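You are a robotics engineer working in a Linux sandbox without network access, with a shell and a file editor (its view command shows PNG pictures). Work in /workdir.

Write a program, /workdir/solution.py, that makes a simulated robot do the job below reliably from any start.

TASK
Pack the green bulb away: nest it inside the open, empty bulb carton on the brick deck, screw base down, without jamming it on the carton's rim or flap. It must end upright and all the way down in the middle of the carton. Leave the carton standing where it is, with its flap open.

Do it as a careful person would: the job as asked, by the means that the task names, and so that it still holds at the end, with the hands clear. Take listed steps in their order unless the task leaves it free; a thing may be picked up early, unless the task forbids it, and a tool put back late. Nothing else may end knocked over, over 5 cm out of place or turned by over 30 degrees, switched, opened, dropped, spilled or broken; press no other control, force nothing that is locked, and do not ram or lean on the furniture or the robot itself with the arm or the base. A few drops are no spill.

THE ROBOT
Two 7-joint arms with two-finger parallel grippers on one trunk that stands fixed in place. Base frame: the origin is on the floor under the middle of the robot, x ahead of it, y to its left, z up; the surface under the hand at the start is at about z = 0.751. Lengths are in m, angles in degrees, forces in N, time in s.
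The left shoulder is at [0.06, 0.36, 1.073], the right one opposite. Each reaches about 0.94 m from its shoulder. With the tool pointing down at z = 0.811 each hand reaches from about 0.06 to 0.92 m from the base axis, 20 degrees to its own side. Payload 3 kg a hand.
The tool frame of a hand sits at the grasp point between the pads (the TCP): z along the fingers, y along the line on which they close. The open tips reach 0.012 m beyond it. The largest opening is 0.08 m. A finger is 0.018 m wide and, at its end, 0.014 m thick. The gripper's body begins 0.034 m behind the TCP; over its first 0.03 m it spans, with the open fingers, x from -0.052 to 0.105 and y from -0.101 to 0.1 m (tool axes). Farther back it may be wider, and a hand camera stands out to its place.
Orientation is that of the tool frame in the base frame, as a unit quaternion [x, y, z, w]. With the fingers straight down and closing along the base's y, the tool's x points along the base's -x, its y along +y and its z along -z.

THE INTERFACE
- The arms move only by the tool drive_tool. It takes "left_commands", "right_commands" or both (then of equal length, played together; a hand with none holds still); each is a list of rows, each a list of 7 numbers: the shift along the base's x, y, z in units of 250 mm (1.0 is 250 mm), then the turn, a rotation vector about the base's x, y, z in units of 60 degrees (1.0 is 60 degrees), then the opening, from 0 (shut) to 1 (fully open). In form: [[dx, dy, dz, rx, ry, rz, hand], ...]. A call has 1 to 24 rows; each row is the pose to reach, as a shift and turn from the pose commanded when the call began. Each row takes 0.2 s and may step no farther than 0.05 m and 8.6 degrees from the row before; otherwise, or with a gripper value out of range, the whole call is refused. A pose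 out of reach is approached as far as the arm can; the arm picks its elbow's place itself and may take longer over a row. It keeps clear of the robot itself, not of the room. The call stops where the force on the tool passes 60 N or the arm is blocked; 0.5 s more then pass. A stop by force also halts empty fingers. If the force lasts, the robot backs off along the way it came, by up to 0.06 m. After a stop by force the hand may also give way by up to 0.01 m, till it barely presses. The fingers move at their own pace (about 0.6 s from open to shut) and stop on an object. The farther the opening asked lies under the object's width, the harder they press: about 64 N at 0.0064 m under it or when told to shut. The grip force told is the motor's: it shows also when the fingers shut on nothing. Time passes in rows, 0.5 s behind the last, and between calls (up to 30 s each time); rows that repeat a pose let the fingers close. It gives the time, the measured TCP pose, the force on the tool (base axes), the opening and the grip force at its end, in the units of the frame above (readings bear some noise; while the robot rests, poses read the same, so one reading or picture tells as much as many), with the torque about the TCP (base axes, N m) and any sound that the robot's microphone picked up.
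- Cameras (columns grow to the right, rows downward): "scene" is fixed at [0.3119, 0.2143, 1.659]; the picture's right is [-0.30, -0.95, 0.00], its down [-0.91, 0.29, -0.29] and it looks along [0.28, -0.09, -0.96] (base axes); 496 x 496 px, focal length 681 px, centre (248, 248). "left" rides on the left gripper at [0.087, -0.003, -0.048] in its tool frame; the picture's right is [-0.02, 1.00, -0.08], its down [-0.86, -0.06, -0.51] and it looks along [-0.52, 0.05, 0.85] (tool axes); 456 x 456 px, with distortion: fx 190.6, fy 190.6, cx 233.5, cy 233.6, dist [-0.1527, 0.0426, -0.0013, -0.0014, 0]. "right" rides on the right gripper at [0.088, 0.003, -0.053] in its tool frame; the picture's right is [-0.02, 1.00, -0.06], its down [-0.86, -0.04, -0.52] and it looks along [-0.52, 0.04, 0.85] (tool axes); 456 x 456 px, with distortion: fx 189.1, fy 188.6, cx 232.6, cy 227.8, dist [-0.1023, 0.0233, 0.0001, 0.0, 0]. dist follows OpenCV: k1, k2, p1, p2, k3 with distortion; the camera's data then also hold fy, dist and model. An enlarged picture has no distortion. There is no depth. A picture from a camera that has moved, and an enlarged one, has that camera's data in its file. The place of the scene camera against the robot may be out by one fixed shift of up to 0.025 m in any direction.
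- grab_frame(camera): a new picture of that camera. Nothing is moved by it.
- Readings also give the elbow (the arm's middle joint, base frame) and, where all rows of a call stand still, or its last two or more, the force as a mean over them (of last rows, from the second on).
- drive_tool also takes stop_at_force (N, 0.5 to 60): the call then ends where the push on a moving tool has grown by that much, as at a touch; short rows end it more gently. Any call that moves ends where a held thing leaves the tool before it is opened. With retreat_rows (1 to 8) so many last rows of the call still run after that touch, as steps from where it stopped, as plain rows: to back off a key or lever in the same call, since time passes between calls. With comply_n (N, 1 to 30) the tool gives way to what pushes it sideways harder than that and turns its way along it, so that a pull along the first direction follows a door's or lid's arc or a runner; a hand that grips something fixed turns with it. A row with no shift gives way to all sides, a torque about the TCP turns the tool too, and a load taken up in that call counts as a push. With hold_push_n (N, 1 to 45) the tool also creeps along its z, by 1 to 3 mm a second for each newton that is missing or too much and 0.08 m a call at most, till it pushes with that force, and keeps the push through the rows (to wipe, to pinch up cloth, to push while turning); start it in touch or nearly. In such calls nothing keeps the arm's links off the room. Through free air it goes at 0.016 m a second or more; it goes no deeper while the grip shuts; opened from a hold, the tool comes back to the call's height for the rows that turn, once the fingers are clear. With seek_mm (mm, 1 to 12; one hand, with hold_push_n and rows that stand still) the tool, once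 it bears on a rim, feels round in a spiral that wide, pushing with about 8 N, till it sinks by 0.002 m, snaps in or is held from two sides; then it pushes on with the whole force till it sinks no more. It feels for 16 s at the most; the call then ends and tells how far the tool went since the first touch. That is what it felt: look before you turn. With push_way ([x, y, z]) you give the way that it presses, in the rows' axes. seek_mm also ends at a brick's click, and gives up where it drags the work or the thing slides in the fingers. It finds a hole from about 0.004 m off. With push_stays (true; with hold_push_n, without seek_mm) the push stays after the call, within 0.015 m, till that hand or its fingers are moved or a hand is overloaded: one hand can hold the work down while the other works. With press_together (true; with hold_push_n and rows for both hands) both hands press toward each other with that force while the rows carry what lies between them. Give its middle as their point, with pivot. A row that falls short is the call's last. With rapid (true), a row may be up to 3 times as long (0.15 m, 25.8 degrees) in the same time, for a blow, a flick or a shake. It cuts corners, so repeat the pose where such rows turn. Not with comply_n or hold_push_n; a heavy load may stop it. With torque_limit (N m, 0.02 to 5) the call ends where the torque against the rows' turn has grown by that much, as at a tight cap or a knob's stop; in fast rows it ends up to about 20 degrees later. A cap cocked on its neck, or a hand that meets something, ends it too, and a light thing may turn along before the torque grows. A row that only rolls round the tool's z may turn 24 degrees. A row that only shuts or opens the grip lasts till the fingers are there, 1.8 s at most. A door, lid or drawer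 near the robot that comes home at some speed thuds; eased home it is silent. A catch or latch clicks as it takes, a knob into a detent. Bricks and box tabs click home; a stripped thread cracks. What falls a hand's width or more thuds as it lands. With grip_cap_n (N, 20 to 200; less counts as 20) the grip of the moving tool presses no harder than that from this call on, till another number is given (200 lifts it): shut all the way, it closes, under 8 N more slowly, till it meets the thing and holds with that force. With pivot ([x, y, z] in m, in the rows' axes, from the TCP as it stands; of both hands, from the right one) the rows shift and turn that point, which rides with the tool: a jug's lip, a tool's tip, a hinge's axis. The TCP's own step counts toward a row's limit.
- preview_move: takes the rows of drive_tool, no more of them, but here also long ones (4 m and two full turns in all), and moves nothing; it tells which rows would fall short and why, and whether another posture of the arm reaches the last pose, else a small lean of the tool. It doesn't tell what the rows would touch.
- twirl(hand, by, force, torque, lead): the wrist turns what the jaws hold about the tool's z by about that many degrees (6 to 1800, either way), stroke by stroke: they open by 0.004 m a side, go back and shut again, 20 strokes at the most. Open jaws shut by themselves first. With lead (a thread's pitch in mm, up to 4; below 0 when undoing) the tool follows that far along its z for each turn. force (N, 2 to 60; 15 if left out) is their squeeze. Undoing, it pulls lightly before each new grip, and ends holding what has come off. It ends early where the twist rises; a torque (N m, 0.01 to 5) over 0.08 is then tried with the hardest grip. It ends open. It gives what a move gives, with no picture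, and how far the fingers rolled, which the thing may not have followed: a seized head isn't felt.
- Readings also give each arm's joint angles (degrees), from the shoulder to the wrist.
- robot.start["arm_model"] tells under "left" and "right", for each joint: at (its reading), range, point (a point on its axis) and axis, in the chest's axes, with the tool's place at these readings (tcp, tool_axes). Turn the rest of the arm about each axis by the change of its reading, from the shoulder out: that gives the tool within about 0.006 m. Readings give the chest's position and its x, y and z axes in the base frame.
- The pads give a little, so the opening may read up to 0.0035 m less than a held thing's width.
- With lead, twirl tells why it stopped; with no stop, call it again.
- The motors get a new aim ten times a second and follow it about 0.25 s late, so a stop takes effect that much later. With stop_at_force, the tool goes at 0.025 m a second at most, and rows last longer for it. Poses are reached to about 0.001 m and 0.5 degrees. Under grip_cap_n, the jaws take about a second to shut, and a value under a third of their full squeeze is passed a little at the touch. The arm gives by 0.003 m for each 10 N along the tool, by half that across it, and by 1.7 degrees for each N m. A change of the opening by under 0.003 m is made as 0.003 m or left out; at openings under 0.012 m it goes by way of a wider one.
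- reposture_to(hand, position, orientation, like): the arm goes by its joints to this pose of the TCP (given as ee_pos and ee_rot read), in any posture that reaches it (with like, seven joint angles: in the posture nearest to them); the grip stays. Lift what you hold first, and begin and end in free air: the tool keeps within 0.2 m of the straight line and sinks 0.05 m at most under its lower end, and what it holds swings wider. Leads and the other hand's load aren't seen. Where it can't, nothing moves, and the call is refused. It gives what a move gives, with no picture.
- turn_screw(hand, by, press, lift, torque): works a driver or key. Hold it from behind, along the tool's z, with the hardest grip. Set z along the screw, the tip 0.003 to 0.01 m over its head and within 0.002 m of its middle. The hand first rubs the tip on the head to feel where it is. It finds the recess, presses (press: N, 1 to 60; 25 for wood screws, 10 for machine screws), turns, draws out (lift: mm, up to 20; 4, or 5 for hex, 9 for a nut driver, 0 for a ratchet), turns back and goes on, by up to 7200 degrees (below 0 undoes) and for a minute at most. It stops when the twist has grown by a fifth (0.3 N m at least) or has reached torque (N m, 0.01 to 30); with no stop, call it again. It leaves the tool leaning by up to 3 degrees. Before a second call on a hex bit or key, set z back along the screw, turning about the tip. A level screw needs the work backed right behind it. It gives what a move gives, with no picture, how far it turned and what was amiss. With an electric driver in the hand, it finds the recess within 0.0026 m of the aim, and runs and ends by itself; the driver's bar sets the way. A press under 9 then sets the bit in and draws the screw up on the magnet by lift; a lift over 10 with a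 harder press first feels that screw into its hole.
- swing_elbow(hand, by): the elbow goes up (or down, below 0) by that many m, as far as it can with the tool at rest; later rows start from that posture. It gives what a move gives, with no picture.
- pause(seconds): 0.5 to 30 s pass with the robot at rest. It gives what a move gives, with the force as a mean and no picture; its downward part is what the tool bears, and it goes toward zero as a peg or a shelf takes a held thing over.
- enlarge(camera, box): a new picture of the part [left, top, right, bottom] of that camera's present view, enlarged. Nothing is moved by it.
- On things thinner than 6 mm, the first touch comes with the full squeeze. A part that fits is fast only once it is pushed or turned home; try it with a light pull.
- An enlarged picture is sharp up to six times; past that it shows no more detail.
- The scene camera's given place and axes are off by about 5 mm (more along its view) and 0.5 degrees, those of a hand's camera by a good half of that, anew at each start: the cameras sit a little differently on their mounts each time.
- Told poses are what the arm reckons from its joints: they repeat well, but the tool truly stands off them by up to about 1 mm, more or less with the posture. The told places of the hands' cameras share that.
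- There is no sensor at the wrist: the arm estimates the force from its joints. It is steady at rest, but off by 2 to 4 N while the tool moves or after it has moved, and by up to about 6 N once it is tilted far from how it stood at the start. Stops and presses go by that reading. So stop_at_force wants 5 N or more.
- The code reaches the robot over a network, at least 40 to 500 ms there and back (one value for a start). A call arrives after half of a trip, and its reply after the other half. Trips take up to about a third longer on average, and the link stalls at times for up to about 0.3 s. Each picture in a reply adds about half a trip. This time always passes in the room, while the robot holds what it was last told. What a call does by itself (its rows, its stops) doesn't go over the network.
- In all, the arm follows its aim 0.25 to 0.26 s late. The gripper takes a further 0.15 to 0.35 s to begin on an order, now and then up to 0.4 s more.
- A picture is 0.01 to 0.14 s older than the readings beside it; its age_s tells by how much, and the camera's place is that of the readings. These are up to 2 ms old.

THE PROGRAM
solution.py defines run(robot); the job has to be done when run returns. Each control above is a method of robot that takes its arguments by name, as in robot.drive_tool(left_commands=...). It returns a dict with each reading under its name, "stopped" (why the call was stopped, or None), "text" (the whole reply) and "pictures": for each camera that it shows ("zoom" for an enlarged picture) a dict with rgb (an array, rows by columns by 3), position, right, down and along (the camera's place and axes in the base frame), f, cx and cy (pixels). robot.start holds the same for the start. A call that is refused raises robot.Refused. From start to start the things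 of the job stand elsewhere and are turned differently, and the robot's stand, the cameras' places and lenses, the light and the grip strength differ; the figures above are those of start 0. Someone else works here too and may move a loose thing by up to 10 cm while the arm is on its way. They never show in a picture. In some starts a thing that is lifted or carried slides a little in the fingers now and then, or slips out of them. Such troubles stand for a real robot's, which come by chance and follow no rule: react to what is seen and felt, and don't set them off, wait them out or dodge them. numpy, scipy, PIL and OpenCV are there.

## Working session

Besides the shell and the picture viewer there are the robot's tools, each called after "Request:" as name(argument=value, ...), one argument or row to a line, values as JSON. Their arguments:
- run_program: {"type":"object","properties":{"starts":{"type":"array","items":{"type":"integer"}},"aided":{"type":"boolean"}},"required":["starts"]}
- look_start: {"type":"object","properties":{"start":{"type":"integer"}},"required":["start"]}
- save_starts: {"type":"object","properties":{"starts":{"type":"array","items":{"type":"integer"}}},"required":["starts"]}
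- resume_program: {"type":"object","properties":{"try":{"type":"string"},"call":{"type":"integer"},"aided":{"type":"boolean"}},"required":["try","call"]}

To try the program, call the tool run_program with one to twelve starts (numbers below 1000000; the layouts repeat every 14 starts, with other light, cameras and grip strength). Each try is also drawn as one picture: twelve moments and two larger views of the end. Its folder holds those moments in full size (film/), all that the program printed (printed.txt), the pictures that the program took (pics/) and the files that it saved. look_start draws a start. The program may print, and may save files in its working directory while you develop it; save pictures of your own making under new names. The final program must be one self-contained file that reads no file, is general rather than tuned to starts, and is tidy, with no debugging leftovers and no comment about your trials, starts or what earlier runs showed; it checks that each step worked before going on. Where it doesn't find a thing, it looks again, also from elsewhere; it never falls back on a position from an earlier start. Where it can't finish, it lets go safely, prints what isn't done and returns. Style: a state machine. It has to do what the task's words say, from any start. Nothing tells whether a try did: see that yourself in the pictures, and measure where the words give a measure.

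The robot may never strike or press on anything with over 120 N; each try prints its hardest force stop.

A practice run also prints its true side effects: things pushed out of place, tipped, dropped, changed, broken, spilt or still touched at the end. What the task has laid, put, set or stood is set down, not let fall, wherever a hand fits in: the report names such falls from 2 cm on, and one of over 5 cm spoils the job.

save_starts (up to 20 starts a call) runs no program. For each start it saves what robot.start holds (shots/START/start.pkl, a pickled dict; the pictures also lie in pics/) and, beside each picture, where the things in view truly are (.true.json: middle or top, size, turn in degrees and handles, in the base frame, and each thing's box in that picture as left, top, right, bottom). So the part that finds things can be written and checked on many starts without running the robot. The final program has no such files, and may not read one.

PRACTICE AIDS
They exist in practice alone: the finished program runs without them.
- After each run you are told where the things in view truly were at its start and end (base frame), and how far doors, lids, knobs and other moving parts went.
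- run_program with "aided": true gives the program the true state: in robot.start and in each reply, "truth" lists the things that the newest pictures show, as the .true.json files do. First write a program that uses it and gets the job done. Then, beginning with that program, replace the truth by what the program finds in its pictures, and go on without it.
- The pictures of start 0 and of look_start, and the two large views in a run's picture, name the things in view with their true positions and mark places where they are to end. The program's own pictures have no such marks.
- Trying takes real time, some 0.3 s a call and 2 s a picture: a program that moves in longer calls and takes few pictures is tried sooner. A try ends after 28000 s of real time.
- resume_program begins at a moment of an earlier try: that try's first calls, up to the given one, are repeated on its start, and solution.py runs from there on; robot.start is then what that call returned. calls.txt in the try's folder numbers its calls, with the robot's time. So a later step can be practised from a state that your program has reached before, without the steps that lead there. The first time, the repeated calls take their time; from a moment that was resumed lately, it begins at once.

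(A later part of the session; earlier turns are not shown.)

```bash
cd /workdir; ls; ls runs | tail -30; cat runs/008_start12/log.txt | head -300
```

```text
dev
pics
runs
shots
solution.py
start0
004_start19
004_start20
004_start21
004_start22
004_start23
004_start24
005_start12
005_start4
006_start0
006_start1
006_start11
006_start3
006_start7
006_start8
007_start30
007_start32
007_start33
007_start34
007_start35
007_start37
007_start38
007_start40
007_start41
007_start43
008_start0
008_start12
008_start2
008_start4
008_start6
008_start7
   0.0 STATE find_bulb
   0.0    #1 grab_frame {'camera': 'left'}
   0.0    #2 grab_frame {'camera': 'right'}
   0.0    #3 grab_frame {'camera': 'scene'}
   0.0   -> MEASURE_BULB cpu 0.1 [ 0.7736 -0.1778  0.8304]
   0.0 STATE measure_bulb
   4.5    #4 left 14 [0.4193, 0.5502, 1.0807] [ 0.  0. -0.] [1.3, -0.9, -0.2] 0.08 G [0.773, -0.175, 0.809] rel [-353.7 -724.7  273.1] tilt 0 B [0.655, 0.064] 
   6.9    #5 right 8 [0.7656, -0.1797, 1.0913] [14. -4.  0.] [-0.7, 1.7, 1.1] 0.08 G [0.773, -0.175, 0.809] rel [  9.9   2.7 282.2] tilt 0 B [0.655, 0.064] 
   6.9    #6 grab_frame {'camera': 'right'}
   8.7    #7 right 3 [0.7624, -0.1793, 1.0968] [14. -4. -0.] [0.3, 1.3, 0.5] 0.08 G [0.773, -0.175, 0.809] rel [ 10.6   2.6 287.8] tilt 0 B [0.655, 0.064] 
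   8.7    #8 enlarge {'camera': 'right', 'box': [187, 103, 286, 201]}
   8.7       fit Bulb d [-4.2 -0.8 13.2] q [0.96] tilt 0.0
  10.8    #9 right 5 [0.7912, -0.1712, 1.0215] [15. -3.  0.] [0.9, 1.0, 0.8] 0.08 G [0.773, -0.175, 0.809] rel [ 29.8   0.2 211.2] tilt 0 B [0.655, 0.064] 
  10.8    #10 enlarge {'camera': 'right', 'box': [167, 82, 305, 221]}
  10.8       fit Bulb d [ 1.8  0.4 -4.8] q [0.98] tilt 0.0
  14.1    #11 right 11 [0.7616, -0.2023, 1.0173] [ 75. -20.  -0.] [1.1, 1.4, 1.6] 0.08 G [0.773, -0.175, 0.809] rel [ 43.6  -3.1 205.8] tilt 0 B [0.655, 0.064] 
  14.1    #12 enlarge {'camera': 'right', 'box': [168, 83, 306, 221]}
  14.1       fit Bulb d [ 2.4 -5.7 -5.2] q [0.93] tilt 0.0
  19.2    #13 right 20 [0.7531, -0.1644, 1.0123] [-46. -20.   0.] [-0.5, -0.4, 2.0] 0.08 G [0.773, -0.175, 0.809] rel [ 49.2   6.2 198.5] tilt 0 B [0.655, 0.064] 
  19.2    #14 enlarge {'camera': 'right', 'box': [166, 83, 304, 221]}
  19.2       fit Bulb d [-1.7 11.8  0.5] q [0.96] tilt 0.0
  19.2       fit Bulb d [ 4.5 -5.4 -9.8] q [0.97 0.98 0.96 0.98] tilt 0.0
  19.2       fit Bulb d [-0.  0. -0.] q [0.97 0.98 0.97 0.98] tilt 0.0
  19.2   -> FIND_CARTON cpu 0.3 (Bulb(centre=array([ 0.7732, -0.1768,  0.831 ]), axis=array([0., 0., 1.]), radius=np.float64(0.032108591575420155), stretch=np.float64(0.9262452984938349)), array([-0.001 ,  0.0012, -0.0001,  0.0008,  0.0006, -0.0006]))
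  19.2 STATE find_carton
  19.2       cartons [(0.5, [0.654, 0.06], 30.0), (0.13, [0.654, 0.06], 300.0), (0.11, [0.654, 0.06], 120.0)]
  19.2       cartons [(0.18, [0.656, 0.06], 30.0), (0.01, [0.452, -0.286], 265.0), (0.01, [0.656, 0.06], 300.0)]
  19.2       cartons [(0.44, [0.652, 0.064], 30.0), (0.04, [0.652, 0.064], 300.0), (0.04, [0.484, -0.27], 0.0)]
  19.2       cartons [(0.05, [0.878, -0.082], 120.0), (0.03, [0.878, -0.082], 300.0), (0.03, [0.956, -0.078], 265.0)]
  19.2   -> MEASURE_CARTON cpu 2.2 Carton(centre=array([0.654, 0.06 , 0.869]), yaw=np.float64(30.0), half=np.float64(0.034035107069945364))
  19.2 STATE measure_carton
  27.2    #15 right 22 [0.6538, 0.0496, 1.0303] [87.  0.  0.] [1.3, 0.8, 1.2] 0.08 G [0.773, -0.175, 0.809] rel [ 216.9 -132.3  221.6] tilt 0 B [0.655, 0.064] 
  29.4    #16 right 7 [0.6288, 0.1023, 1.0349] [120.   5.   0.] [0.8, 1.6, 0.9] 0.08 G [0.773, -0.175, 0.809] rel [291.6  15.1 251.9] tilt 0 B [0.655, 0.064] 
  29.4    #17 grab_frame {'camera': 'right'}
  29.4       cartons [(0.53, [0.654, 0.064], 30.0), (0.17, [0.654, 0.064], 120.0), (0.16, [0.654, 0.064], 300.0)]
  31.2    #18 right 3 [0.629, 0.1067, 1.0355] [120.   5.   0.] [1.3, 0.7, 1.1] 0.08 G [0.773, -0.175, 0.809] rel [295.4  14.2 252.9] tilt 0 B [0.655, 0.064] 
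  31.2    #19 enlarge {'camera': 'right', 'box': [176, 91, 295, 210]}
  33.7    #20 right 7 [0.6571, 0.0394, 1.0413] [ 95. -20.  -0.] [1.4, 1.8, 0.6] 0.08 G [0.773, -0.175, 0.809] rel [289.4 -95.4 143.3] tilt 0 B [0.655, 0.064] 
  33.7    #21 enlarge {'camera': 'right', 'box': [179, 91, 298, 210]}
  38.8    #22 right 20 [0.6306, 0.0748, 1.0407] [-25. -20.   0.] [0.6, 0.9, -0.4] 0.08 G [0.773, -0.175, 0.809] rel [-138.5 -168.7  297.9] tilt 0 B [0.655, 0.064] 
  38.8    #23 enlarge {'camera': 'right', 'box': [176, 91, 295, 210]}
  38.8       fit Carton d [ 1.9 -1.2  0. ] q [1.] [4]
  38.8       fit Carton d [-0.2 -0.  -0. ] q [1. 1. 1.] [4, 4, 4]
  38.8   -> PLAN cpu 0.2 (Carton(centre=array([0.6556, 0.0628, 0.869 ]), yaw=np.float64(30.758646472525083), half=np.float64(0.033623163633061136)), array([-0.001 ,  0.0012, -0.0001,  0.0008,  0.0006, -0.0006]))
  38.8 STATE plan
  38.8    #24 preview every row is in reach
  38.8   -> APPROACH cpu 0.1 ('right', Pose(place=array([ 0.7732, -0.1768,  0.841 ]), yaw=np.float64(29.999999999999986), pitch=0, roll=0.0), True, 'gap', np.float64(0.05358796133825538), [[0.673, -0.36, 0.831, 0.032], [0.673, -0.365, 0.831, 0.032], [0.672, -0.361, 0.831, 0.032]])
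  38.8 STATE approach
  42.6    #25 right 11 [0.773, -0.1767, 0.9607] [30.  0. -0.] [0.8, 2.2, 1.8] 0.08 G [0.773, -0.175, 0.809] rel [ -1.2   1.7 151.7] tilt 0 B [0.655, 0.064] 
  42.6    #26 enlarge {'camera': 'right', 'box': [175, 135, 303, 263]}
  42.6       fit Bulb d [-0.7 -0.   0.7] q [0.99] tilt 0.0
  46.7    #27 right 6 [0.7737, -0.1771, 0.8859] [30.  0. -0.] [1.4, 0.5, 2.4] 0.08 G [0.773, -0.175, 0.809] rel [-0.7  2.4 76.9] tilt 0 B [0.655, 0.064] 
  46.7    #28 enlarge {'camera': 'right', 'box': [151, 155, 335, 339]}
  46.7       fit Bulb d [-0.8  0.1  0.7] q [0.94] tilt 0.0
  49.6    #29 right 5 [0.7731, -0.1766, 0.8414] [30.  0.  0.] [-0.5, 1.2, 1.6] 0.08 G [0.773, -0.175, 0.809] rel [-0.7  1.2 32.4] tilt 0 B [0.655, 0.064] 
  49.6    #30 enlarge {'camera': 'right', 'box': [123, 178, 366, 420]}
  49.6       fit Bulb d [0.2 0.6 0.2] q [0.77] tilt 0.0
  49.6   -> GRIP cpu 0.1 
  49.6 STATE grip
  52.5    #31 right 4 [0.7732, -0.1767, 0.8416] [30. -0.  0.] [-0.5, 1.3, 1.5] 0.0612 G [0.773, -0.176, 0.809] rel [-0.1  0.6 32.6] tilt 0 B [0.655, 0.064] 
  52.5    #32 enlarge {'camera': 'right', 'box': [123, 177, 366, 420]}
  52.5       fit Bulb d [-0.2  0.   0.7] q [0.62] tilt 0.0
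  52.5       swing 3.0
  54.8    #33 right 6 [0.7732, -0.1768, 0.8562] [30. -0.  0.] [0.0, 1.6, 0.3] 0.0612 G [0.773, -0.176, 0.824] rel [-0.2  0.6 32.2] tilt 0 B [0.655, 0.064] 
  54.8   -> CARRY cpu 0.0 
  54.8 HOOK carry
  56.6    #34 right 5 [0.7704, -0.1747, 0.8563] [ 31.  -9. -16.] [0.6, 1.3, -0.2] 0.0612 G [0.779, -0.179, 0.826] rel [-0.3  0.5 31.8] tilt 18 B [0.655, 0.064] 
  58.3    #35 right 5 [0.7705, -0.1755, 0.8416] [ 31.  -9. -15.] [0.1, 0.4, 2.3] 0.0612 G [0.779, -0.179, 0.811] rel [-0.4  1.  31.9] tilt 18 B [0.655, 0.064] 
  60.3    #36 right 4 [0.7704, -0.1756, 0.8415] [ 31.  -9. -15.] [-0.4, 0.2, 1.4] 0.0692 G [0.791, -0.345, 0.782] rel [  78.3 -137.9   86.8] tilt 76 B [0.655, 0.064] 
  62.0    #37 right 5 [0.7705, -0.1758, 0.9214] [ 31.  -9. -15.] [-0.2, 1.2, 0.5] 0.0692 G [0.792, -0.345, 0.782] rel [  89.6 -117.7  163.2] tilt 77 B [0.655, 0.064] 
  66.4    #38 right 4 [0.7704, -0.1761, 0.9209] [ 31.  -9. -15.] [0.1, 0.9, 0.7] 0.0 G [0.792, -0.345, 0.782] rel [  90.6 -117.3  162.2] tilt 77 B [0.655, 0.064] 
  66.4 STATE carry
  68.5    #39 right 7 [0.7699, -0.1754, 1.0159] [ 31.  -9. -15.] [-0.2, 1.2, -0.4] 0.0 G [0.792, -0.345, 0.782] rel [105.9 -93.6 252.9] tilt 77 B [0.655, 0.064] 
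  72.5    #40 right 16 [0.656, 0.0623, 1.016] [31.  0. -0.] [1.8, 0.7, 1.1] 0.0 G [0.792, -0.345, 0.782] rel [  91.5 -417.7  237.3] tilt 77 B [0.655, 0.064] 
  74.7    #41 right 4 [0.656, 0.0622, 1.0161] [31.  0. -0.] [1.9, 0.7, 1.0] 0.08 G [0.792, -0.345, 0.782] rel [  91.6 -418.   236.6] tilt 77 B [0.655, 0.064] 
  74.7   -> FIND_BULB cpu 0.1 
  74.7 STATE find_bulb
  74.7    #42 grab_frame {'camera': 'left'}
  74.7    #43 grab_frame {'camera': 'right'}
  74.7    #44 grab_frame {'camera': 'scene'}
  74.7   -> MEASURE_BULB cpu 0.0 [ 0.771  -0.3637  0.8067]
  74.7 STATE measure_bulb
  79.3    #45 right 14 [0.7812, -0.3635, 1.0675] [-0.  0.  0.] [2.1, 1.6, 1.7] 0.08 G [0.792, -0.345, 0.782] rel [-11.9  16.8 285.6] tilt 77 B [0.655, 0.064] 
  79.3    #46 grab_frame {'camera': 'right'}
  81.0    #47 right 3 [0.7833, -0.3589, 1.0514] [-0. -0. -0.] [-0.1, 1.9, 1.8] 0.08 G [0.792, -0.345, 0.782] rel [ -7.1  15.5 269.4] tilt 77 B [0.655, 0.064] 
  81.0    #48 enlarge {'camera': 'right', 'box': [187, 103, 286, 201]}
  81.0       fit Bulb d [-3.3 -0.1 15. ] q [0.74] tilt 0.0
  82.9    #49 right 4 [0.8083, -0.36, 0.9768] [-0.  1.  0.] [1.2, 1.1, 1.9] 0.08 G [0.792, -0.345, 0.782] rel [ 12.4  14.6 195.1] tilt 77 B [0.655, 0.064] 
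  82.9    #50 enlarge {'camera': 'right', 'box': [168, 83, 306, 221]}
  82.9       fit Bulb d [ 1.2  0.1 -5. ] q [0.73] tilt 0.0
  86.5    #51 right 12 [0.7583, -0.3817, 0.9743] [ 60. -20.  -0.] [1.3, 1.7, 0.1] 0.08 G [0.792, -0.345, 0.782] rel [ 20.8 -10.6 197.3] tilt 77 B [0.655, 0.064] 
  86.5    #52 enlarge {'camera': 'right', 'box': [168, 82, 306, 220]}
  86.5       fit Bulb d [-0.4 -5.9 -2.9] q [0.7] tilt 0.0
  91.6    #53 right 20 [0.7583, -0.3432, 0.9703] [-61. -20.   0.] [0.0, 1.1, 2.9] 0.08 G [0.792, -0.345, 0.782] rel [ 47.3  27.4 183.3] tilt 77 B [0.655, 0.064] 
  91.6    #54 enlarge {'camera': 'right', 'box': [167, 83, 305, 221]}
  91.6       fit Bulb d [-0.5 13.2  0.9] q [0.59] tilt 0.0
  91.6       fit Bulb d [  4.3  -6.8 -12.2] q [0.74 0.73 0.77 0.63] tilt 0.0
  91.6       fit Bulb d [ 0.  0. -0.] q [0.74 0.73 0.77 0.63] tilt 0.0
  91.6   -> MEASURE_CARTON cpu 0.3 (Bulb(centre=array([ 0.7747, -0.3589,  0.788 ]), axis=array([0., 0., 1.]), radius=np.float64(0.03162969332227409), stretch=np.float64(0.941919340631039)), array([-0.0017,  0.0005,  0.0036,  0.0035,  0.0038,  0.0007]))
  91.6 STATE measure_carton
  97.3    #55 right 22 [0.6642, -0.011, 1.0188] [74. -1. -0.] [1.3, 0.2, 0.9] 0.08 G [0.792, -0.345, 0.782] rel [ 290.6 -214.5  231.3] tilt 77 B [0.655, 0.064] 
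  99.9    #56 right 9 [0.6303, 0.1059, 1.0351] [121.   5.   0.] [1.0, 1.2, 2.2] 0.08 G [0.792, -0.345, 0.782] rel [446.9  90.5 292.6] tilt 77 B [0.655, 0.064] 
  99.9    #57 grab_frame {'camera': 'right'}
  99.9       cartons [(0.5, [0.654, 0.063], 30.0), (0.16, [0.654, 0.063], 120.0), (0.15, [0.654, 0.063], 300.0)]
 101.7    #58 right 3 [0.628, 0.1062, 1.0356] [121.   5.   0.] [0.8, 0.9, 2.4] 0.08 G [0.792, -0.345, 0.782] rel [448.3  88.2 293.3] tilt 77 B [0.655, 0.064] 
 101.7    #59 enlarge {'camera': 'right', 'box': [176, 90, 295, 209]}
 104.4    #60 right 8 [0.6563, 0.0371, 1.0409] [ 95. -20.  -0.] [1.1, 0.9, 0.5] 0.08 G [0.792, -0.345, 0.782] rel [457.6 -99.2 110.4] tilt 77 B [0.655, 0.064] 
 104.4    #61 enlarge {'camera': 'right', 'box': [178, 92, 297, 211]}
 109.6    #62 right 20 [0.6303, 0.0732, 1.0402] [-25. -20.  -0.] [0.8, 1.8, 1.3] 0.08 G [0.792, -0.345, 0.782] rel [-215.  -310.5  353.6] tilt 77 B [0.655, 0.064] 
 109.6    #63 enlarge {'camera': 'right', 'box': [178, 91, 297, 210]}
 109.6       fit Carton d [1.8 0.1 0. ] q [1.] [4]
 109.6       fit Carton d [ 0.2 -0.1  0.7] q [1. 1. 1.] [4, 4, 4]
 109.6   -> PLAN cpu 0.3 (Carton(centre=array([0.6556, 0.0628, 0.8698]), yaw=np.float64(30.793671911603095), half=np.float64(0.032997934829561565)), array([-0.0017,  0.0005,  0.0036,  0.0035,  0.0038,  0.0007]))
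 109.6 STATE plan
 109.6    #64 preview every row is in reach
 109.6   -> APPROACH cpu 0.1 ('right', Pose(place=array([ 0.7747, -0.3589,  0.798 ]), yaw=np.float64(29.999999999999993), pitch=0, roll=0.0), True, 'gap', np.float64(0.01237030667772581), [[0.674, -0.364, 0.788, 0.032], [0.67, -0.36, 0.788, 0.032]])
 109.6 STATE approach
 114.0    #65 right 14 [0.7747, -0.3587, 0.9181] [30. -0.  0.] [1.1, 0.0, 1.0] 0.08 G [0.792, -0.345, 0.782] rel [-21.4   2.7 136.2] tilt 77 B [0.655, 0.064] 
 114.0    #66 enlarge {'camera': 'right', 'box': [174, 134, 302, 262]}
 114.0       fit Bulb d [-0.1 -0.4 -1.4] q [0.79] tilt 0.0
 118.1    #67 right 6 [0.7744, -0.3591, 0.8429] [30.  0. -0.] [1.4, -0.1, 2.1] 0.08 G [0.792, -0.345, 0.782] rel [-22.5   3.4  60.8] tilt 77 B [0.655, 0.064] 
 118.1    #68 enlarge {'camera': 'right', 'box': [150, 156, 334, 340]}
 118.1       fit Bulb d [-0.5 -0.7 -1.9] q [0.91] tilt 0.0
 121.0    #69 right 5 [0.775, -0.359, 0.7983] [30.  0. -0.] [1.7, -0.3, 1.6] 0.08 G [0.792, -0.345, 0.782] rel [-21.8   3.6  16.2] tilt 77 B [0.655, 0.064] 
 121.0    #70 enlarge {'camera': 'right', 'box': [124, 177, 367, 421]}
 121.0       fit Bulb d [-0.3 -0.3 -4. ] q [0.71] tilt 0.0
 121.0   -> GRIP cpu 0.1 
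 121.0 STATE grip
 124.1    #71 right 4 [0.775, -0.3588, 0.7983] [30.  0. -0.] [2.0, -0.2, 1.6] 0.06 G [0.792, -0.345, 0.782] rel [-21.6   3.6  16.2] tilt 77 B [0.655, 0.064] 
 124.1    #72 enlarge {'camera': 'right', 'box': [123, 177, 367, 421]}
 124.1       fit Bulb d [-0.7 -0.4 -2.9] q [0.57] tilt 0.0
 124.1       swing -13.0
 126.5    #73 right 6 [0.7747, -0.3589, 0.8131] [30.  0. -0.] [2.7, 0.6, 0.5] 0.06 G [0.792, -0.345, 0.797] rel [-22.    3.5  16. ] tilt 77 B [0.655, 0.064] 
 126.5   -> CARRY cpu 0.0 
 126.5 STATE carry
 129.3    #74 right 10 [0.775, -0.359, 0.9722] [30.  0. -0.] [1.2, 1.3, 2.2] 0.06 G [0.792, -0.345, 0.956] rel [-21.7   3.8  16.1] tilt 77 B [0.655, 0.064] 
 134.5    #75 right 22 [0.6669, 0.0252, 0.9729] [31.  0.  0.] [0.9, -0.4, 0.1] 0.06 G [0.683, 0.039, 0.957] rel [-20.9   3.5  15.9] tilt 77 B [0.655, 0.064] 
 136.1    #76 right 4 [0.6551, 0.0622, 0.9725] [31.  0. -0.] [1.5, -0.3, 1.2] 0.06 G [0.671, 0.076, 0.957] rel [-20.8   3.7  15.4] tilt 76 B [0.655, 0.064] 
 136.1   -> NEST cpu 0.0 
 136.1 STATE nest
 136.1    #77 enlarge {'camera': 'right', 'box': [114, 148, 376, 410]}
 136.1       fit Carton d [-0.9 -0.9  0. ] q [1.] [3]
 136.1       fit Bulb d [-0.1 -0.4 -2. ] q [0.66] tilt 0.2
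 136.1       swing -11.0
 137.8    #78 right 3 [0.6554, 0.0623, 0.9699] [30.  0. -0.] [1.7, 0.1, 0.9] 0.06 G [0.671, 0.076, 0.954] rel [-20.4   4.   15.8] tilt 76 B [0.655, 0.064] 
 137.8    #79 enlarge {'camera': 'right', 'box': [113, 146, 377, 410]}
 137.8       fit Carton d [0.  0.1 0. ] q [1.] [3]
 137.8       fit Bulb d [-0.2 -0.7 -1.7] q [0.66] tilt 0.0
 137.8       swing -11.0
 141.3    #80 right 12 [0.6552, 0.0624, 0.9211] [31.  0. -0.] [1.9, 0.2, 2.2] 0.06 G [0.671, 0.076, 0.905] rel [-20.6   3.6  16. ] tilt 76 B [0.66, 0.067] 
 141.3    #81 enlarge {'camera': 'right', 'box': [122, 164, 368, 410]}
 141.3       fit Carton d [12.8  6.5  0. ] q [1.] [2]
 141.3   -> MEASURE_CARTON cpu 0.2 
 141.3 STATE measure_carton
 143.3    #82 right 4 [0.6547, 0.0621, 0.9726] [31.  0. -0.] [0.3, 1.3, 1.0] 0.06 G [0.671, 0.076, 0.957] rel [-21.2   3.6  15.5] tilt 76 B [0.66, 0.067] 
 147.1    #83 right 15 [0.6296, 0.1046, 1.0359] [121.   5.  -0.] [0.4, 0.4, 1.4] 0.06 G [0.617, 0.12, 1.018] rel [-21.1   3.   16.2] tilt 72 B [0.66, 0.067] 
 147.1    #84 grab_frame {'camera': 'right'}
 147.1       cartons [(0.51, [0.665, 0.07], 30.0), (0.18, [0.665, 0.07], 210.0), (0.17, [0.665, 0.07], 120.0)]
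 148.9    #85 right 3 [0.6395, 0.1127, 1.0362] [121.   5.   0.] [-0.2, 0.7, 1.6] 0.06 G [0.626, 0.129, 1.019] rel [-22.4   3.1  15.3] tilt 72 B [0.66, 0.067] 
 148.9    #86 enlarge {'camera': 'right', 'box': [177, 92, 296, 210]}
 151.7    #87 right 8 [0.6672, 0.0444, 1.0417] [ 96. -20.   0.] [0.5, 2.1, 0.7] 0.06 G [0.661, 0.07, 1.034] rel [-21.8   3.6  16.3] tilt 97 B [0.66, 0.067] 
 151.7    #88 enlarge {'camera': 'right', 'box': [176, 91, 295, 210]}
 156.9    #89 right 20 [0.6413, 0.0803, 1.0414] [-25. -20.  -0.] [-0.3, 0.5, 0.9] 0.06 G [0.665, 0.073, 1.033] rel [-20.2   3.3  16.3] tilt 96 B [0.66, 0.067] 
 156.9    #90 enlarge {'camera': 'right', 'box': [179, 91, 297, 210]}
 156.9       fit Carton d [ 0.1 -1.3  0. ] q [1.] [4]
 156.9       fit Carton d [ 0.3 -0.3  2.6] q [1.   0.84 0.61] [4, 4, 4]
 156.9   -> CARRY cpu 0.3 (Carton(centre=array([0.6652, 0.0684, 0.8724]), yaw=np.float64(30.692093757299133), half=np.float64(0.03260455205711676)), array([-0.0017,  0.0005,  0.0036,  0.0035,  0.0038,  0.0007]))
 156.9 STATE carry
 160.3    #91 right 11 [0.6652, 0.0692, 0.9728] [30.  0. -0.] [-0.4, 0.2, 1.3] 0.06 G [0.681, 0.083, 0.957] rel [-20.7   3.9  15.7] tilt 76 B [0.66, 0.067] 
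 160.3   -> NEST cpu 0.0 
 160.3 STATE nest
 160.3    #92 enlarge {'camera': 'right', 'box': [114, 147, 377, 410]}
 160.3       fit Carton d [ 0.1 -0.   0. ] q [1.] [3]
 160.3       fit Bulb d [ 0.2 -0.4 -2.2] q [0.63] tilt 0.1
 160.3       swing -11.0
 162.2    #93 right 3 [0.6656, 0.0678, 0.9717] [30.  0.  0.] [-0.3, 0.2, 1.4] 0.06 G [0.682, 0.082, 0.956] rel [-21.4   3.9  15.6] tilt 76 B [0.66, 0.067] 
 162.2    #94 enlarge {'camera': 'right', 'box': [114, 147, 376, 410]}
 162.2       fit Carton d [-0.  -0.2  0. ] q [1.] [3]
 162.2       fit Bulb d [-0.3 -0.2 -2. ] q [0.63] tilt 0.2
 162.2       swing -12.0
 165.8    #95 right 12 [0.6662, 0.0682, 0.9237] [32.  0.  0.] [0.1, 1.5, 2.9] 0.06 G [0.682, 0.082, 0.908] rel [-20.7   3.5  15.6] tilt 76 B [0.662, 0.068] 
 165.8    #96 enlarge {'camera': 'right', 'box': [122, 163, 368, 410]}
 165.8       fit Carton d [3.7 2.3 0. ] q [0.9] [3]
 165.8       fit Bulb d [-0.6 -0.4 -1.7] q [0.64] tilt 0.2
 165.8       swing -11.0
 168.1    #97 right 10 [0.6678, 0.0697, 0.9151] [31. -0. -0.] [-0.2, 2.2, 3.0] 0.06 G [0.684, 0.084, 0.899] rel [-21.2   3.9  16.2] tilt 77 B [0.667, 0.071] EXTRA ["stopped in row 6 (right hand): the force on the tool changed by as much as was asked; the commanded pose now lies on the row's line, as far along as the tool got"]
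 168.1   -> MEASURE_CARTON cpu 0.2 
 168.1 STATE measure_carton
 169.7    #98 right 4 [0.6666, 0.0694, 0.9716] [31.  0. -0.] [0.1, 1.0, 0.8] 0.06 G [0.683, 0.083, 0.955] rel [-21.2   3.2  16.4] tilt 76 B [0.655, 0.064] 
 173.4    #99 right 15 [0.6434, 0.1135, 1.0387] [121.   5.   0.] [0.4, 1.5, 0.4] 0.06 G [0.631, 0.129, 1.021] rel [-21.    2.7  16. ] tilt 72 B [0.655, 0.064] 
 173.4    #100 grab_frame {'camera': 'right'}
 173.4       cartons [(0.52, [0.655, 0.062], 30.0), (0.19, [0.655, 0.062], 120.0), (0.15, [0.655, 0.062], 300.0)]
 175.3    #101 right 3 [0.6293, 0.104, 1.0386] [121.   5.   0.] [1.1, 1.8, -0.3] 0.06 G [0.616, 0.12, 1.021] rel [-22.    3.   15.7] tilt 72 B [0.655, 0.064] 
 175.3    #102 enlarge {'camera': 'right', 'box': [176, 92, 295, 211]}
 178.1    #103 right 8 [0.6576, 0.0374, 1.0448] [ 96. -20.  -1.] [1.2, 1.3, 0.4] 0.06 G [0.652, 0.063, 1.037] rel [-21.8   3.2  16.2] tilt 96 B [0.655, 0.064] 
 178.1    #104 enlarge {'camera': 'right', 'box': [179, 91, 298, 210]}
 183.2    #105 right 20 [0.6321, 0.0737, 1.0439] [-25. -20.  -0.] [-1.8, 0.8, 1.6] 0.06 G [0.656, 0.067, 1.036] rel [-20.3   4.   15.8] tilt 97 B [0.655, 0.064] 
 183.2    #106 enlarge {'camera': 'right', 'box': [177, 91, 296, 210]}
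 183.2       fit Carton d [0.9 0.  0. ] q [1.] [4]
 183.2       fit Carton d [-0.3  0.5 -2.7] q [1. 1. 1.] [4, 4, 4]
 183.2   -> CARRY cpu 0.3 (Carton(centre=array([0.6556, 0.063 , 0.8697]), yaw=np.float64(30.432017022317183), half=np.float64(0.03300992471813147)), array([-0.0017,  0.0005,  0.0036,  0.0035,  0.0038,  0.0007]))
 183.2 STATE carry
 186.7    #107 right 11 [0.6561, 0.0632, 0.9727] [30.  0.  0.] [-0.7, 0.0, 0.9] 0.06 G [0.672, 0.077, 0.957] rel [-20.7   3.9  15.7] tilt 77 B [0.655, 0.064] 
 186.7   -> NEST cpu 0.0 
 186.7 STATE nest
 186.7    #108 enlarge {'camera': 'right', 'box': [113, 146, 377, 410]}
 186.7       fit Carton d [-0.7 -0.9  0. ] q [1.] [3]
 186.7       fit Bulb d [ 0.  -0.4 -2.3] q [0.69] tilt 0.1
 186.7       swing -11.0
 188.4    #109 right 3 [0.655, 0.0622, 0.9689] [30.  0.  0.] [-1.5, 0.5, 0.7] 0.06 G [0.671, 0.076, 0.953] rel [-20.8   3.9  15.9] tilt 77 B [0.655, 0.064] 
 188.4    #110 enlarge {'camera': 'right', 'box': [114, 147, 376, 410]}
 188.4       fit Carton d [-0.4  0.   0. ] q [1.] [3]
 188.4       fit Bulb d [-0.3 -0.4 -2. ] q [0.67] tilt 0.1
 188.4       swing -11.0
 192.0    #111 right 12 [0.6552, 0.0624, 0.9212] [31.  0.  0.] [-0.2, 0.8, 3.2] 0.06 G [0.671, 0.076, 0.905] rel [-20.6   3.6  16.1] tilt 77 B [0.66, 0.067] 
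 192.0    #112 enlarge {'camera': 'right', 'box': [122, 163, 368, 410]}
 192.0       fit Carton d [12.3  6.3  0. ] q [1.] [2]
 192.0   -> MEASURE_CARTON cpu 0.2 
 192.0 STATE measure_carton
 194.1    #113 right 4 [0.6548, 0.0621, 0.9726] [31.  0.  0.] [-0.7, 0.0, 0.2] 0.06 G [0.671, 0.076, 0.957] rel [-21.1   3.6  15.5] tilt 77 B [0.66, 0.067] 
 197.9    #114 right 15 [0.6288, 0.1044, 1.0361] [120.   5.   0.] [1.0, 1.4, 1.0] 0.06 G [0.616, 0.121, 1.019] rel [-22.1   2.6  15.3] tilt 72 B [0.66, 0.067] 
 197.9    #115 grab_frame {'camera': 'right'}
 197.9       cartons [(0.54, [0.664, 0.07], 30.0), (0.18, [0.664, 0.07], 210.0), (0.17, [0.664, 0.07], 120.0)]
 199.7    #116 right 3 [0.639, 0.1134, 1.035] [121.   5.   0.] [-0.1, 1.3, 3.3] 0.06 G [0.626, 0.129, 1.018] rel [-21.5   3.1  15.1] tilt 72 B [0.66, 0.067] 
 199.7    #117 enlarge {'camera': 'right', 'box': [176, 91, 295, 211]}
 202.5    #118 right 8 [0.6676, 0.0449, 1.0429] [ 95. -20.  -1.] [2.7, 1.2, 1.4] 0.06 G [0.662, 0.07, 1.035] rel [-21.2   3.4  16.2] tilt 97 B [0.66, 0.067] 
 202.5    #119 enlarge {'camera': 'right', 'box': [180, 90, 298, 208]}
 207.6    #120 right 20 [0.6412, 0.081, 1.041] [-24. -20.   0.] [1.1, 1.6, 0.2] 0.06 G [0.665, 0.074, 1.033] rel [-20.4   3.4  15.8] tilt 96 B [0.66, 0.067] 
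 207.6    #121 enlarge {'camera': 'right', 'box': [177, 93, 295, 211]}
 207.6       fit Carton d [-0.3 -1.7  0. ] q [1.] [4]
 207.6       fit Carton d [ 0.3 -0.2  2.4] q [1.   0.91 0.77] [4, 4, 4]
 207.6   -> CARRY cpu 0.3 (Carton(centre=array([0.6644, 0.0682, 0.8721]), yaw=np.float64(30.214775954674806), half=np.float64(0.032711744445660516)), array([-0.0017,  0.0005,  0.0036,  0.0035,  0.0038,  0.0007]))
 207.6 STATE carry
 211.1    #122 right 11 [0.6643, 0.0684, 0.9718] [30. -0.  0.] [0.6, 2.2, 1.7] 0.06 G [0.681, 0.082, 0.956] rel [-21.3   3.3  15.8] tilt 77 B [0.66, 0.067] 
 211.1   -> NEST cpu 0.0 
 211.1 STATE nest
 211.1    #123 enlarge {'camera': 'right', 'box': [114, 147, 377, 410]}
 211.1       fit Carton d [ 0.5 -0.1  0. ] q [1.] [3]
 211.1       fit Bulb d [ 0.3 -0.6 -1.6] q [0.61] tilt 0.4
 211.1       swing -12.0
 212.9    #124 right 3 [0.6657, 0.0685, 0.9717] [30.  0. -0.] [0.6, 1.5, 1.7] 0.06 G [0.682, 0.082, 0.956] rel [-21.    3.4  15.6] tilt 76 B [0.66, 0.067] 
 212.9    #125 enlarge {'camera': 'right', 'box': [113, 146, 377, 410]}
 212.9       fit Carton d [-0.2 -0.2  0. ] q [1.] [3]
 212.9       fit Bulb d [-0.1 -0.6 -2. ] q [0.63] tilt 0.2
 212.9       swing -11.0
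 216.4    #126 right 12 [0.665, 0.0681, 0.9244] [30.  0. -0.] [0.6, 0.9, 1.4] 0.06 G [0.681, 0.082, 0.909] rel [-20.9   3.9  15.3] tilt 77 B [0.661, 0.067] 
 216.4    #127 enlarge {'camera': 'right', 'box': [122, 164, 368, 410]}
 216.4       fit Carton d [2.8 1.8 0. ] q [1.] [3]
 216.4       fit Bulb d [-0.3 -0.7 -2.1] q [0.66] tilt 0.2
 216.4       swing -11.0
 218.8    #128 right 10 [0.6667, 0.0688, 0.9156] [30. -0.  0.] [1.9, 1.2, 1.4] 0.06 G [0.683, 0.083, 0.9] rel [-21.2   3.8  15.6] tilt 77 B [0.666, 0.071] EXTRA ["stopped in row 6 (right hand): the force on the tool changed by as much as was asked; the commanded pose now lies on the row's line, as far along as the tool got"]
 218.8   -> MEASURE_CARTON cpu 0.2 
 218.8 STATE measure_carton
 220.3    #129 right 4 [0.6658, 0.0682, 0.972] [30. -0.  0.] [-0.4, -0.2, -0.3] 0.06 G [0.682, 0.082, 0.956] rel [-21.    3.5  16. ] tilt 77 B [0.655, 0.064] 
 224.1    #130 right 15 [0.6422, 0.112, 1.0384] [120.   5.  -1.] [0.9, 1.0, 2.2] 0.06 G [0.63, 0.128, 1.021] rel [-21.5   2.7  15.5] tilt 72 B [0.655, 0.064] 
 224.1    #131 grab_frame {'camera': 'right'}
 224.1       cartons [(0.51, [0.656, 0.064], 30.0), (0.16, [0.656, 0.064], 120.0), (0.15, [0.656, 0.064], 300.0)]
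 226.1    #132 right 3 [0.6305, 0.107, 1.0377] [121.   5.   1.] [1.3, 0.6, 0.8] 0.06 G [0.617, 0.123, 1.02] rel [-22.1   3.3  15.9] tilt 72 B [0.655, 0.064] 
 226.1    #133 enlarge {'camera': 'right', 'box': [176, 91, 295, 210]}
 228.8    #134 right 8 [0.6576, 0.0384, 1.0441] [ 96. -20.  -0.] [-0.1, 1.5, 2.5] 0.06 G [0.652, 0.064, 1.036] rel [-21.7   3.1  16.5] tilt 96 B [0.655, 0.064] 
 228.8    #135 enlarge {'camera': 'right', 'box': [178, 91, 297, 210]}
 233.8    #136 right 20 [0.6322, 0.0741, 1.0435] [-25. -20.  -0.] [-1.5, 1.1, 0.3] 0.06 G [0.656, 0.067, 1.036] rel [-20.6   3.5  15.4] tilt 97 B [0.655, 0.064] 
 233.8    #137 enlarge {'camera': 'right', 'box': [178, 92, 297, 211]}
 233.8       fit Carton d [ 0.3 -0.5  0. ] q [1.] [4]
 233.8       fit Carton d [-0.3  0.1 -2.1] q [1. 1. 1.] [4, 4, 4]
 233.8   -> CARRY cpu 0.3 (Carton(centre=array([0.6556, 0.0633, 0.87  ]), yaw=np.float64(30.2787280037787), half=np.float64(0.032962560960559995)), array([-0.0017,  0.0005,  0.0036,  0.0035,  0.0038,  0.0007]))
 233.8 STATE carry
 237.3    #138 right 11 [0.6564, 0.063, 0.9731] [30.  0.  0.] [-0.2, 2.9, 0.7] 0.06 G [0.673, 0.077, 0.957] rel [-21.4   3.9  16.1] tilt 77 B [0.655, 0.064] 
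 237.3   -> NEST cpu 0.0 
 237.3 STATE nest
 237.3    #139 enlarge {'camera': 'right', 'box': [113, 145, 377, 410]}
 237.3       fit Carton d [-1.1 -0.9  0. ] q [1.] [3]
 237.3       fit Bulb d [-0.2 -0.1 -1.8] q [0.64] tilt 0.1
 237.3       swing -11.0
 239.1    #140 right 3 [0.6546, 0.0624, 0.9692] [30.  0.  0.] [-0.2, 2.1, 1.6] 0.06 G [0.671, 0.076, 0.953] rel [-21.1   3.5  16.2] tilt 77 B [0.655, 0.064] 
 239.1    #141 enlarge {'camera': 'right', 'box': [114, 147, 376, 410]}
 239.1       fit Carton d [-0.3 -0.   0. ] q [1.] [3]
 239.1       fit Bulb d [-0.2 -0.1 -2.5] q [0.66] tilt 0.1
 239.1       swing -11.0
 242.6    #142 right 12 [0.6546, 0.0628, 0.9216] [31.  0. -0.] [1.7, 1.1, 2.8] 0.06 G [0.671, 0.077, 0.906] rel [-21.4   3.8  15.5] tilt 77 B [0.66, 0.067] 
 242.6    #143 enlarge {'camera': 'right', 'box': [122, 164, 368, 410]}
 242.6       fit Carton d [11.5  5.9  0. ] q [1.] [2]
 242.6   -> MEASURE_CARTON cpu 0.2 
 242.6 STATE measure_carton
 244.7    #144 right 4 [0.6546, 0.0626, 0.9727] [31.  0.  0.] [1.3, 2.5, 0.9] 0.06 G [0.67, 0.076, 0.957] rel [-20.1   3.6  15.7] tilt 77 B [0.66, 0.067] 
 248.4    #145 right 15 [0.6291, 0.1057, 1.0361] [120.   5.   0.] [0.7, 0.5, 1.2] 0.06 G [0.616, 0.122, 1.019] rel [-22.1   3.1  15.2] tilt 72 B [0.66, 0.067] 
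 248.4    #146 grab_frame {'camera': 'right'}
 248.4       cartons [(0.5, [0.662, 0.07], 30.0), (0.18, [0.662, 0.07], 210.0), (0.16, [0.662, 0.07], 120.0)]
 250.3    #147 right 3 [0.637, 0.113, 1.0361] [121.   5.   0.] [0.6, 1.4, 2.1] 0.06 G [0.624, 0.129, 1.019] rel [-21.8   3.   15.3] tilt 72 B [0.66, 0.067] 
 250.3    #148 enlarge {'camera': 'right', 'box': [177, 91, 296, 210]}
 253.0    #149 right 8 [0.6646, 0.0453, 1.0423] [ 95. -20.  -0.] [0.6, 1.3, 0.7] 0.06 G [0.659, 0.071, 1.034] rel [-21.7   3.4  16.6] tilt 96 B [0.66, 0.067] 
 253.0    #150 enlarge {'camera': 'right', 'box': [178, 91, 297, 210]}
 258.1    #151 right 20 [0.6399, 0.0803, 1.0416] [-24. -20.   0.] [0.3, 1.1, 0.2] 0.06 G [0.663, 0.073, 1.034] rel [-19.9   2.9  15.5] tilt 97 B [0.66, 0.067] 
 258.1    #152 enlarge {'camera': 'right', 'box': [177, 90, 296, 209]}
 258.1       fit Carton d [ 1.2 -1.9  0. ] q [1.] [4]
 258.1       fit Carton d [ 0.3 -0.3  2.2] q [0.96 0.89 0.73] [4, 4, 4]
 258.1   -> CARRY cpu 0.3 (Carton(centre=array([0.6638, 0.0681, 0.8721]), yaw=np.float64(30.240255262680332), half=np.float64(0.0326787071200068)), array([-0.0017,  0.0005,  0.0036,  0.0035,  0.0038,  0.0007]))
 258.1 STATE carry
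 261.6    #153 right 11 [0.6634, 0.069, 0.9723] [30.  0. -0.] [1.4, 2.1, 2.8] 0.06 G [0.679, 0.083, 0.956] rel [-20.6   4.4  16.1] tilt 76 B [0.66, 0.067] 
 261.6   -> NEST cpu 0.0 
```

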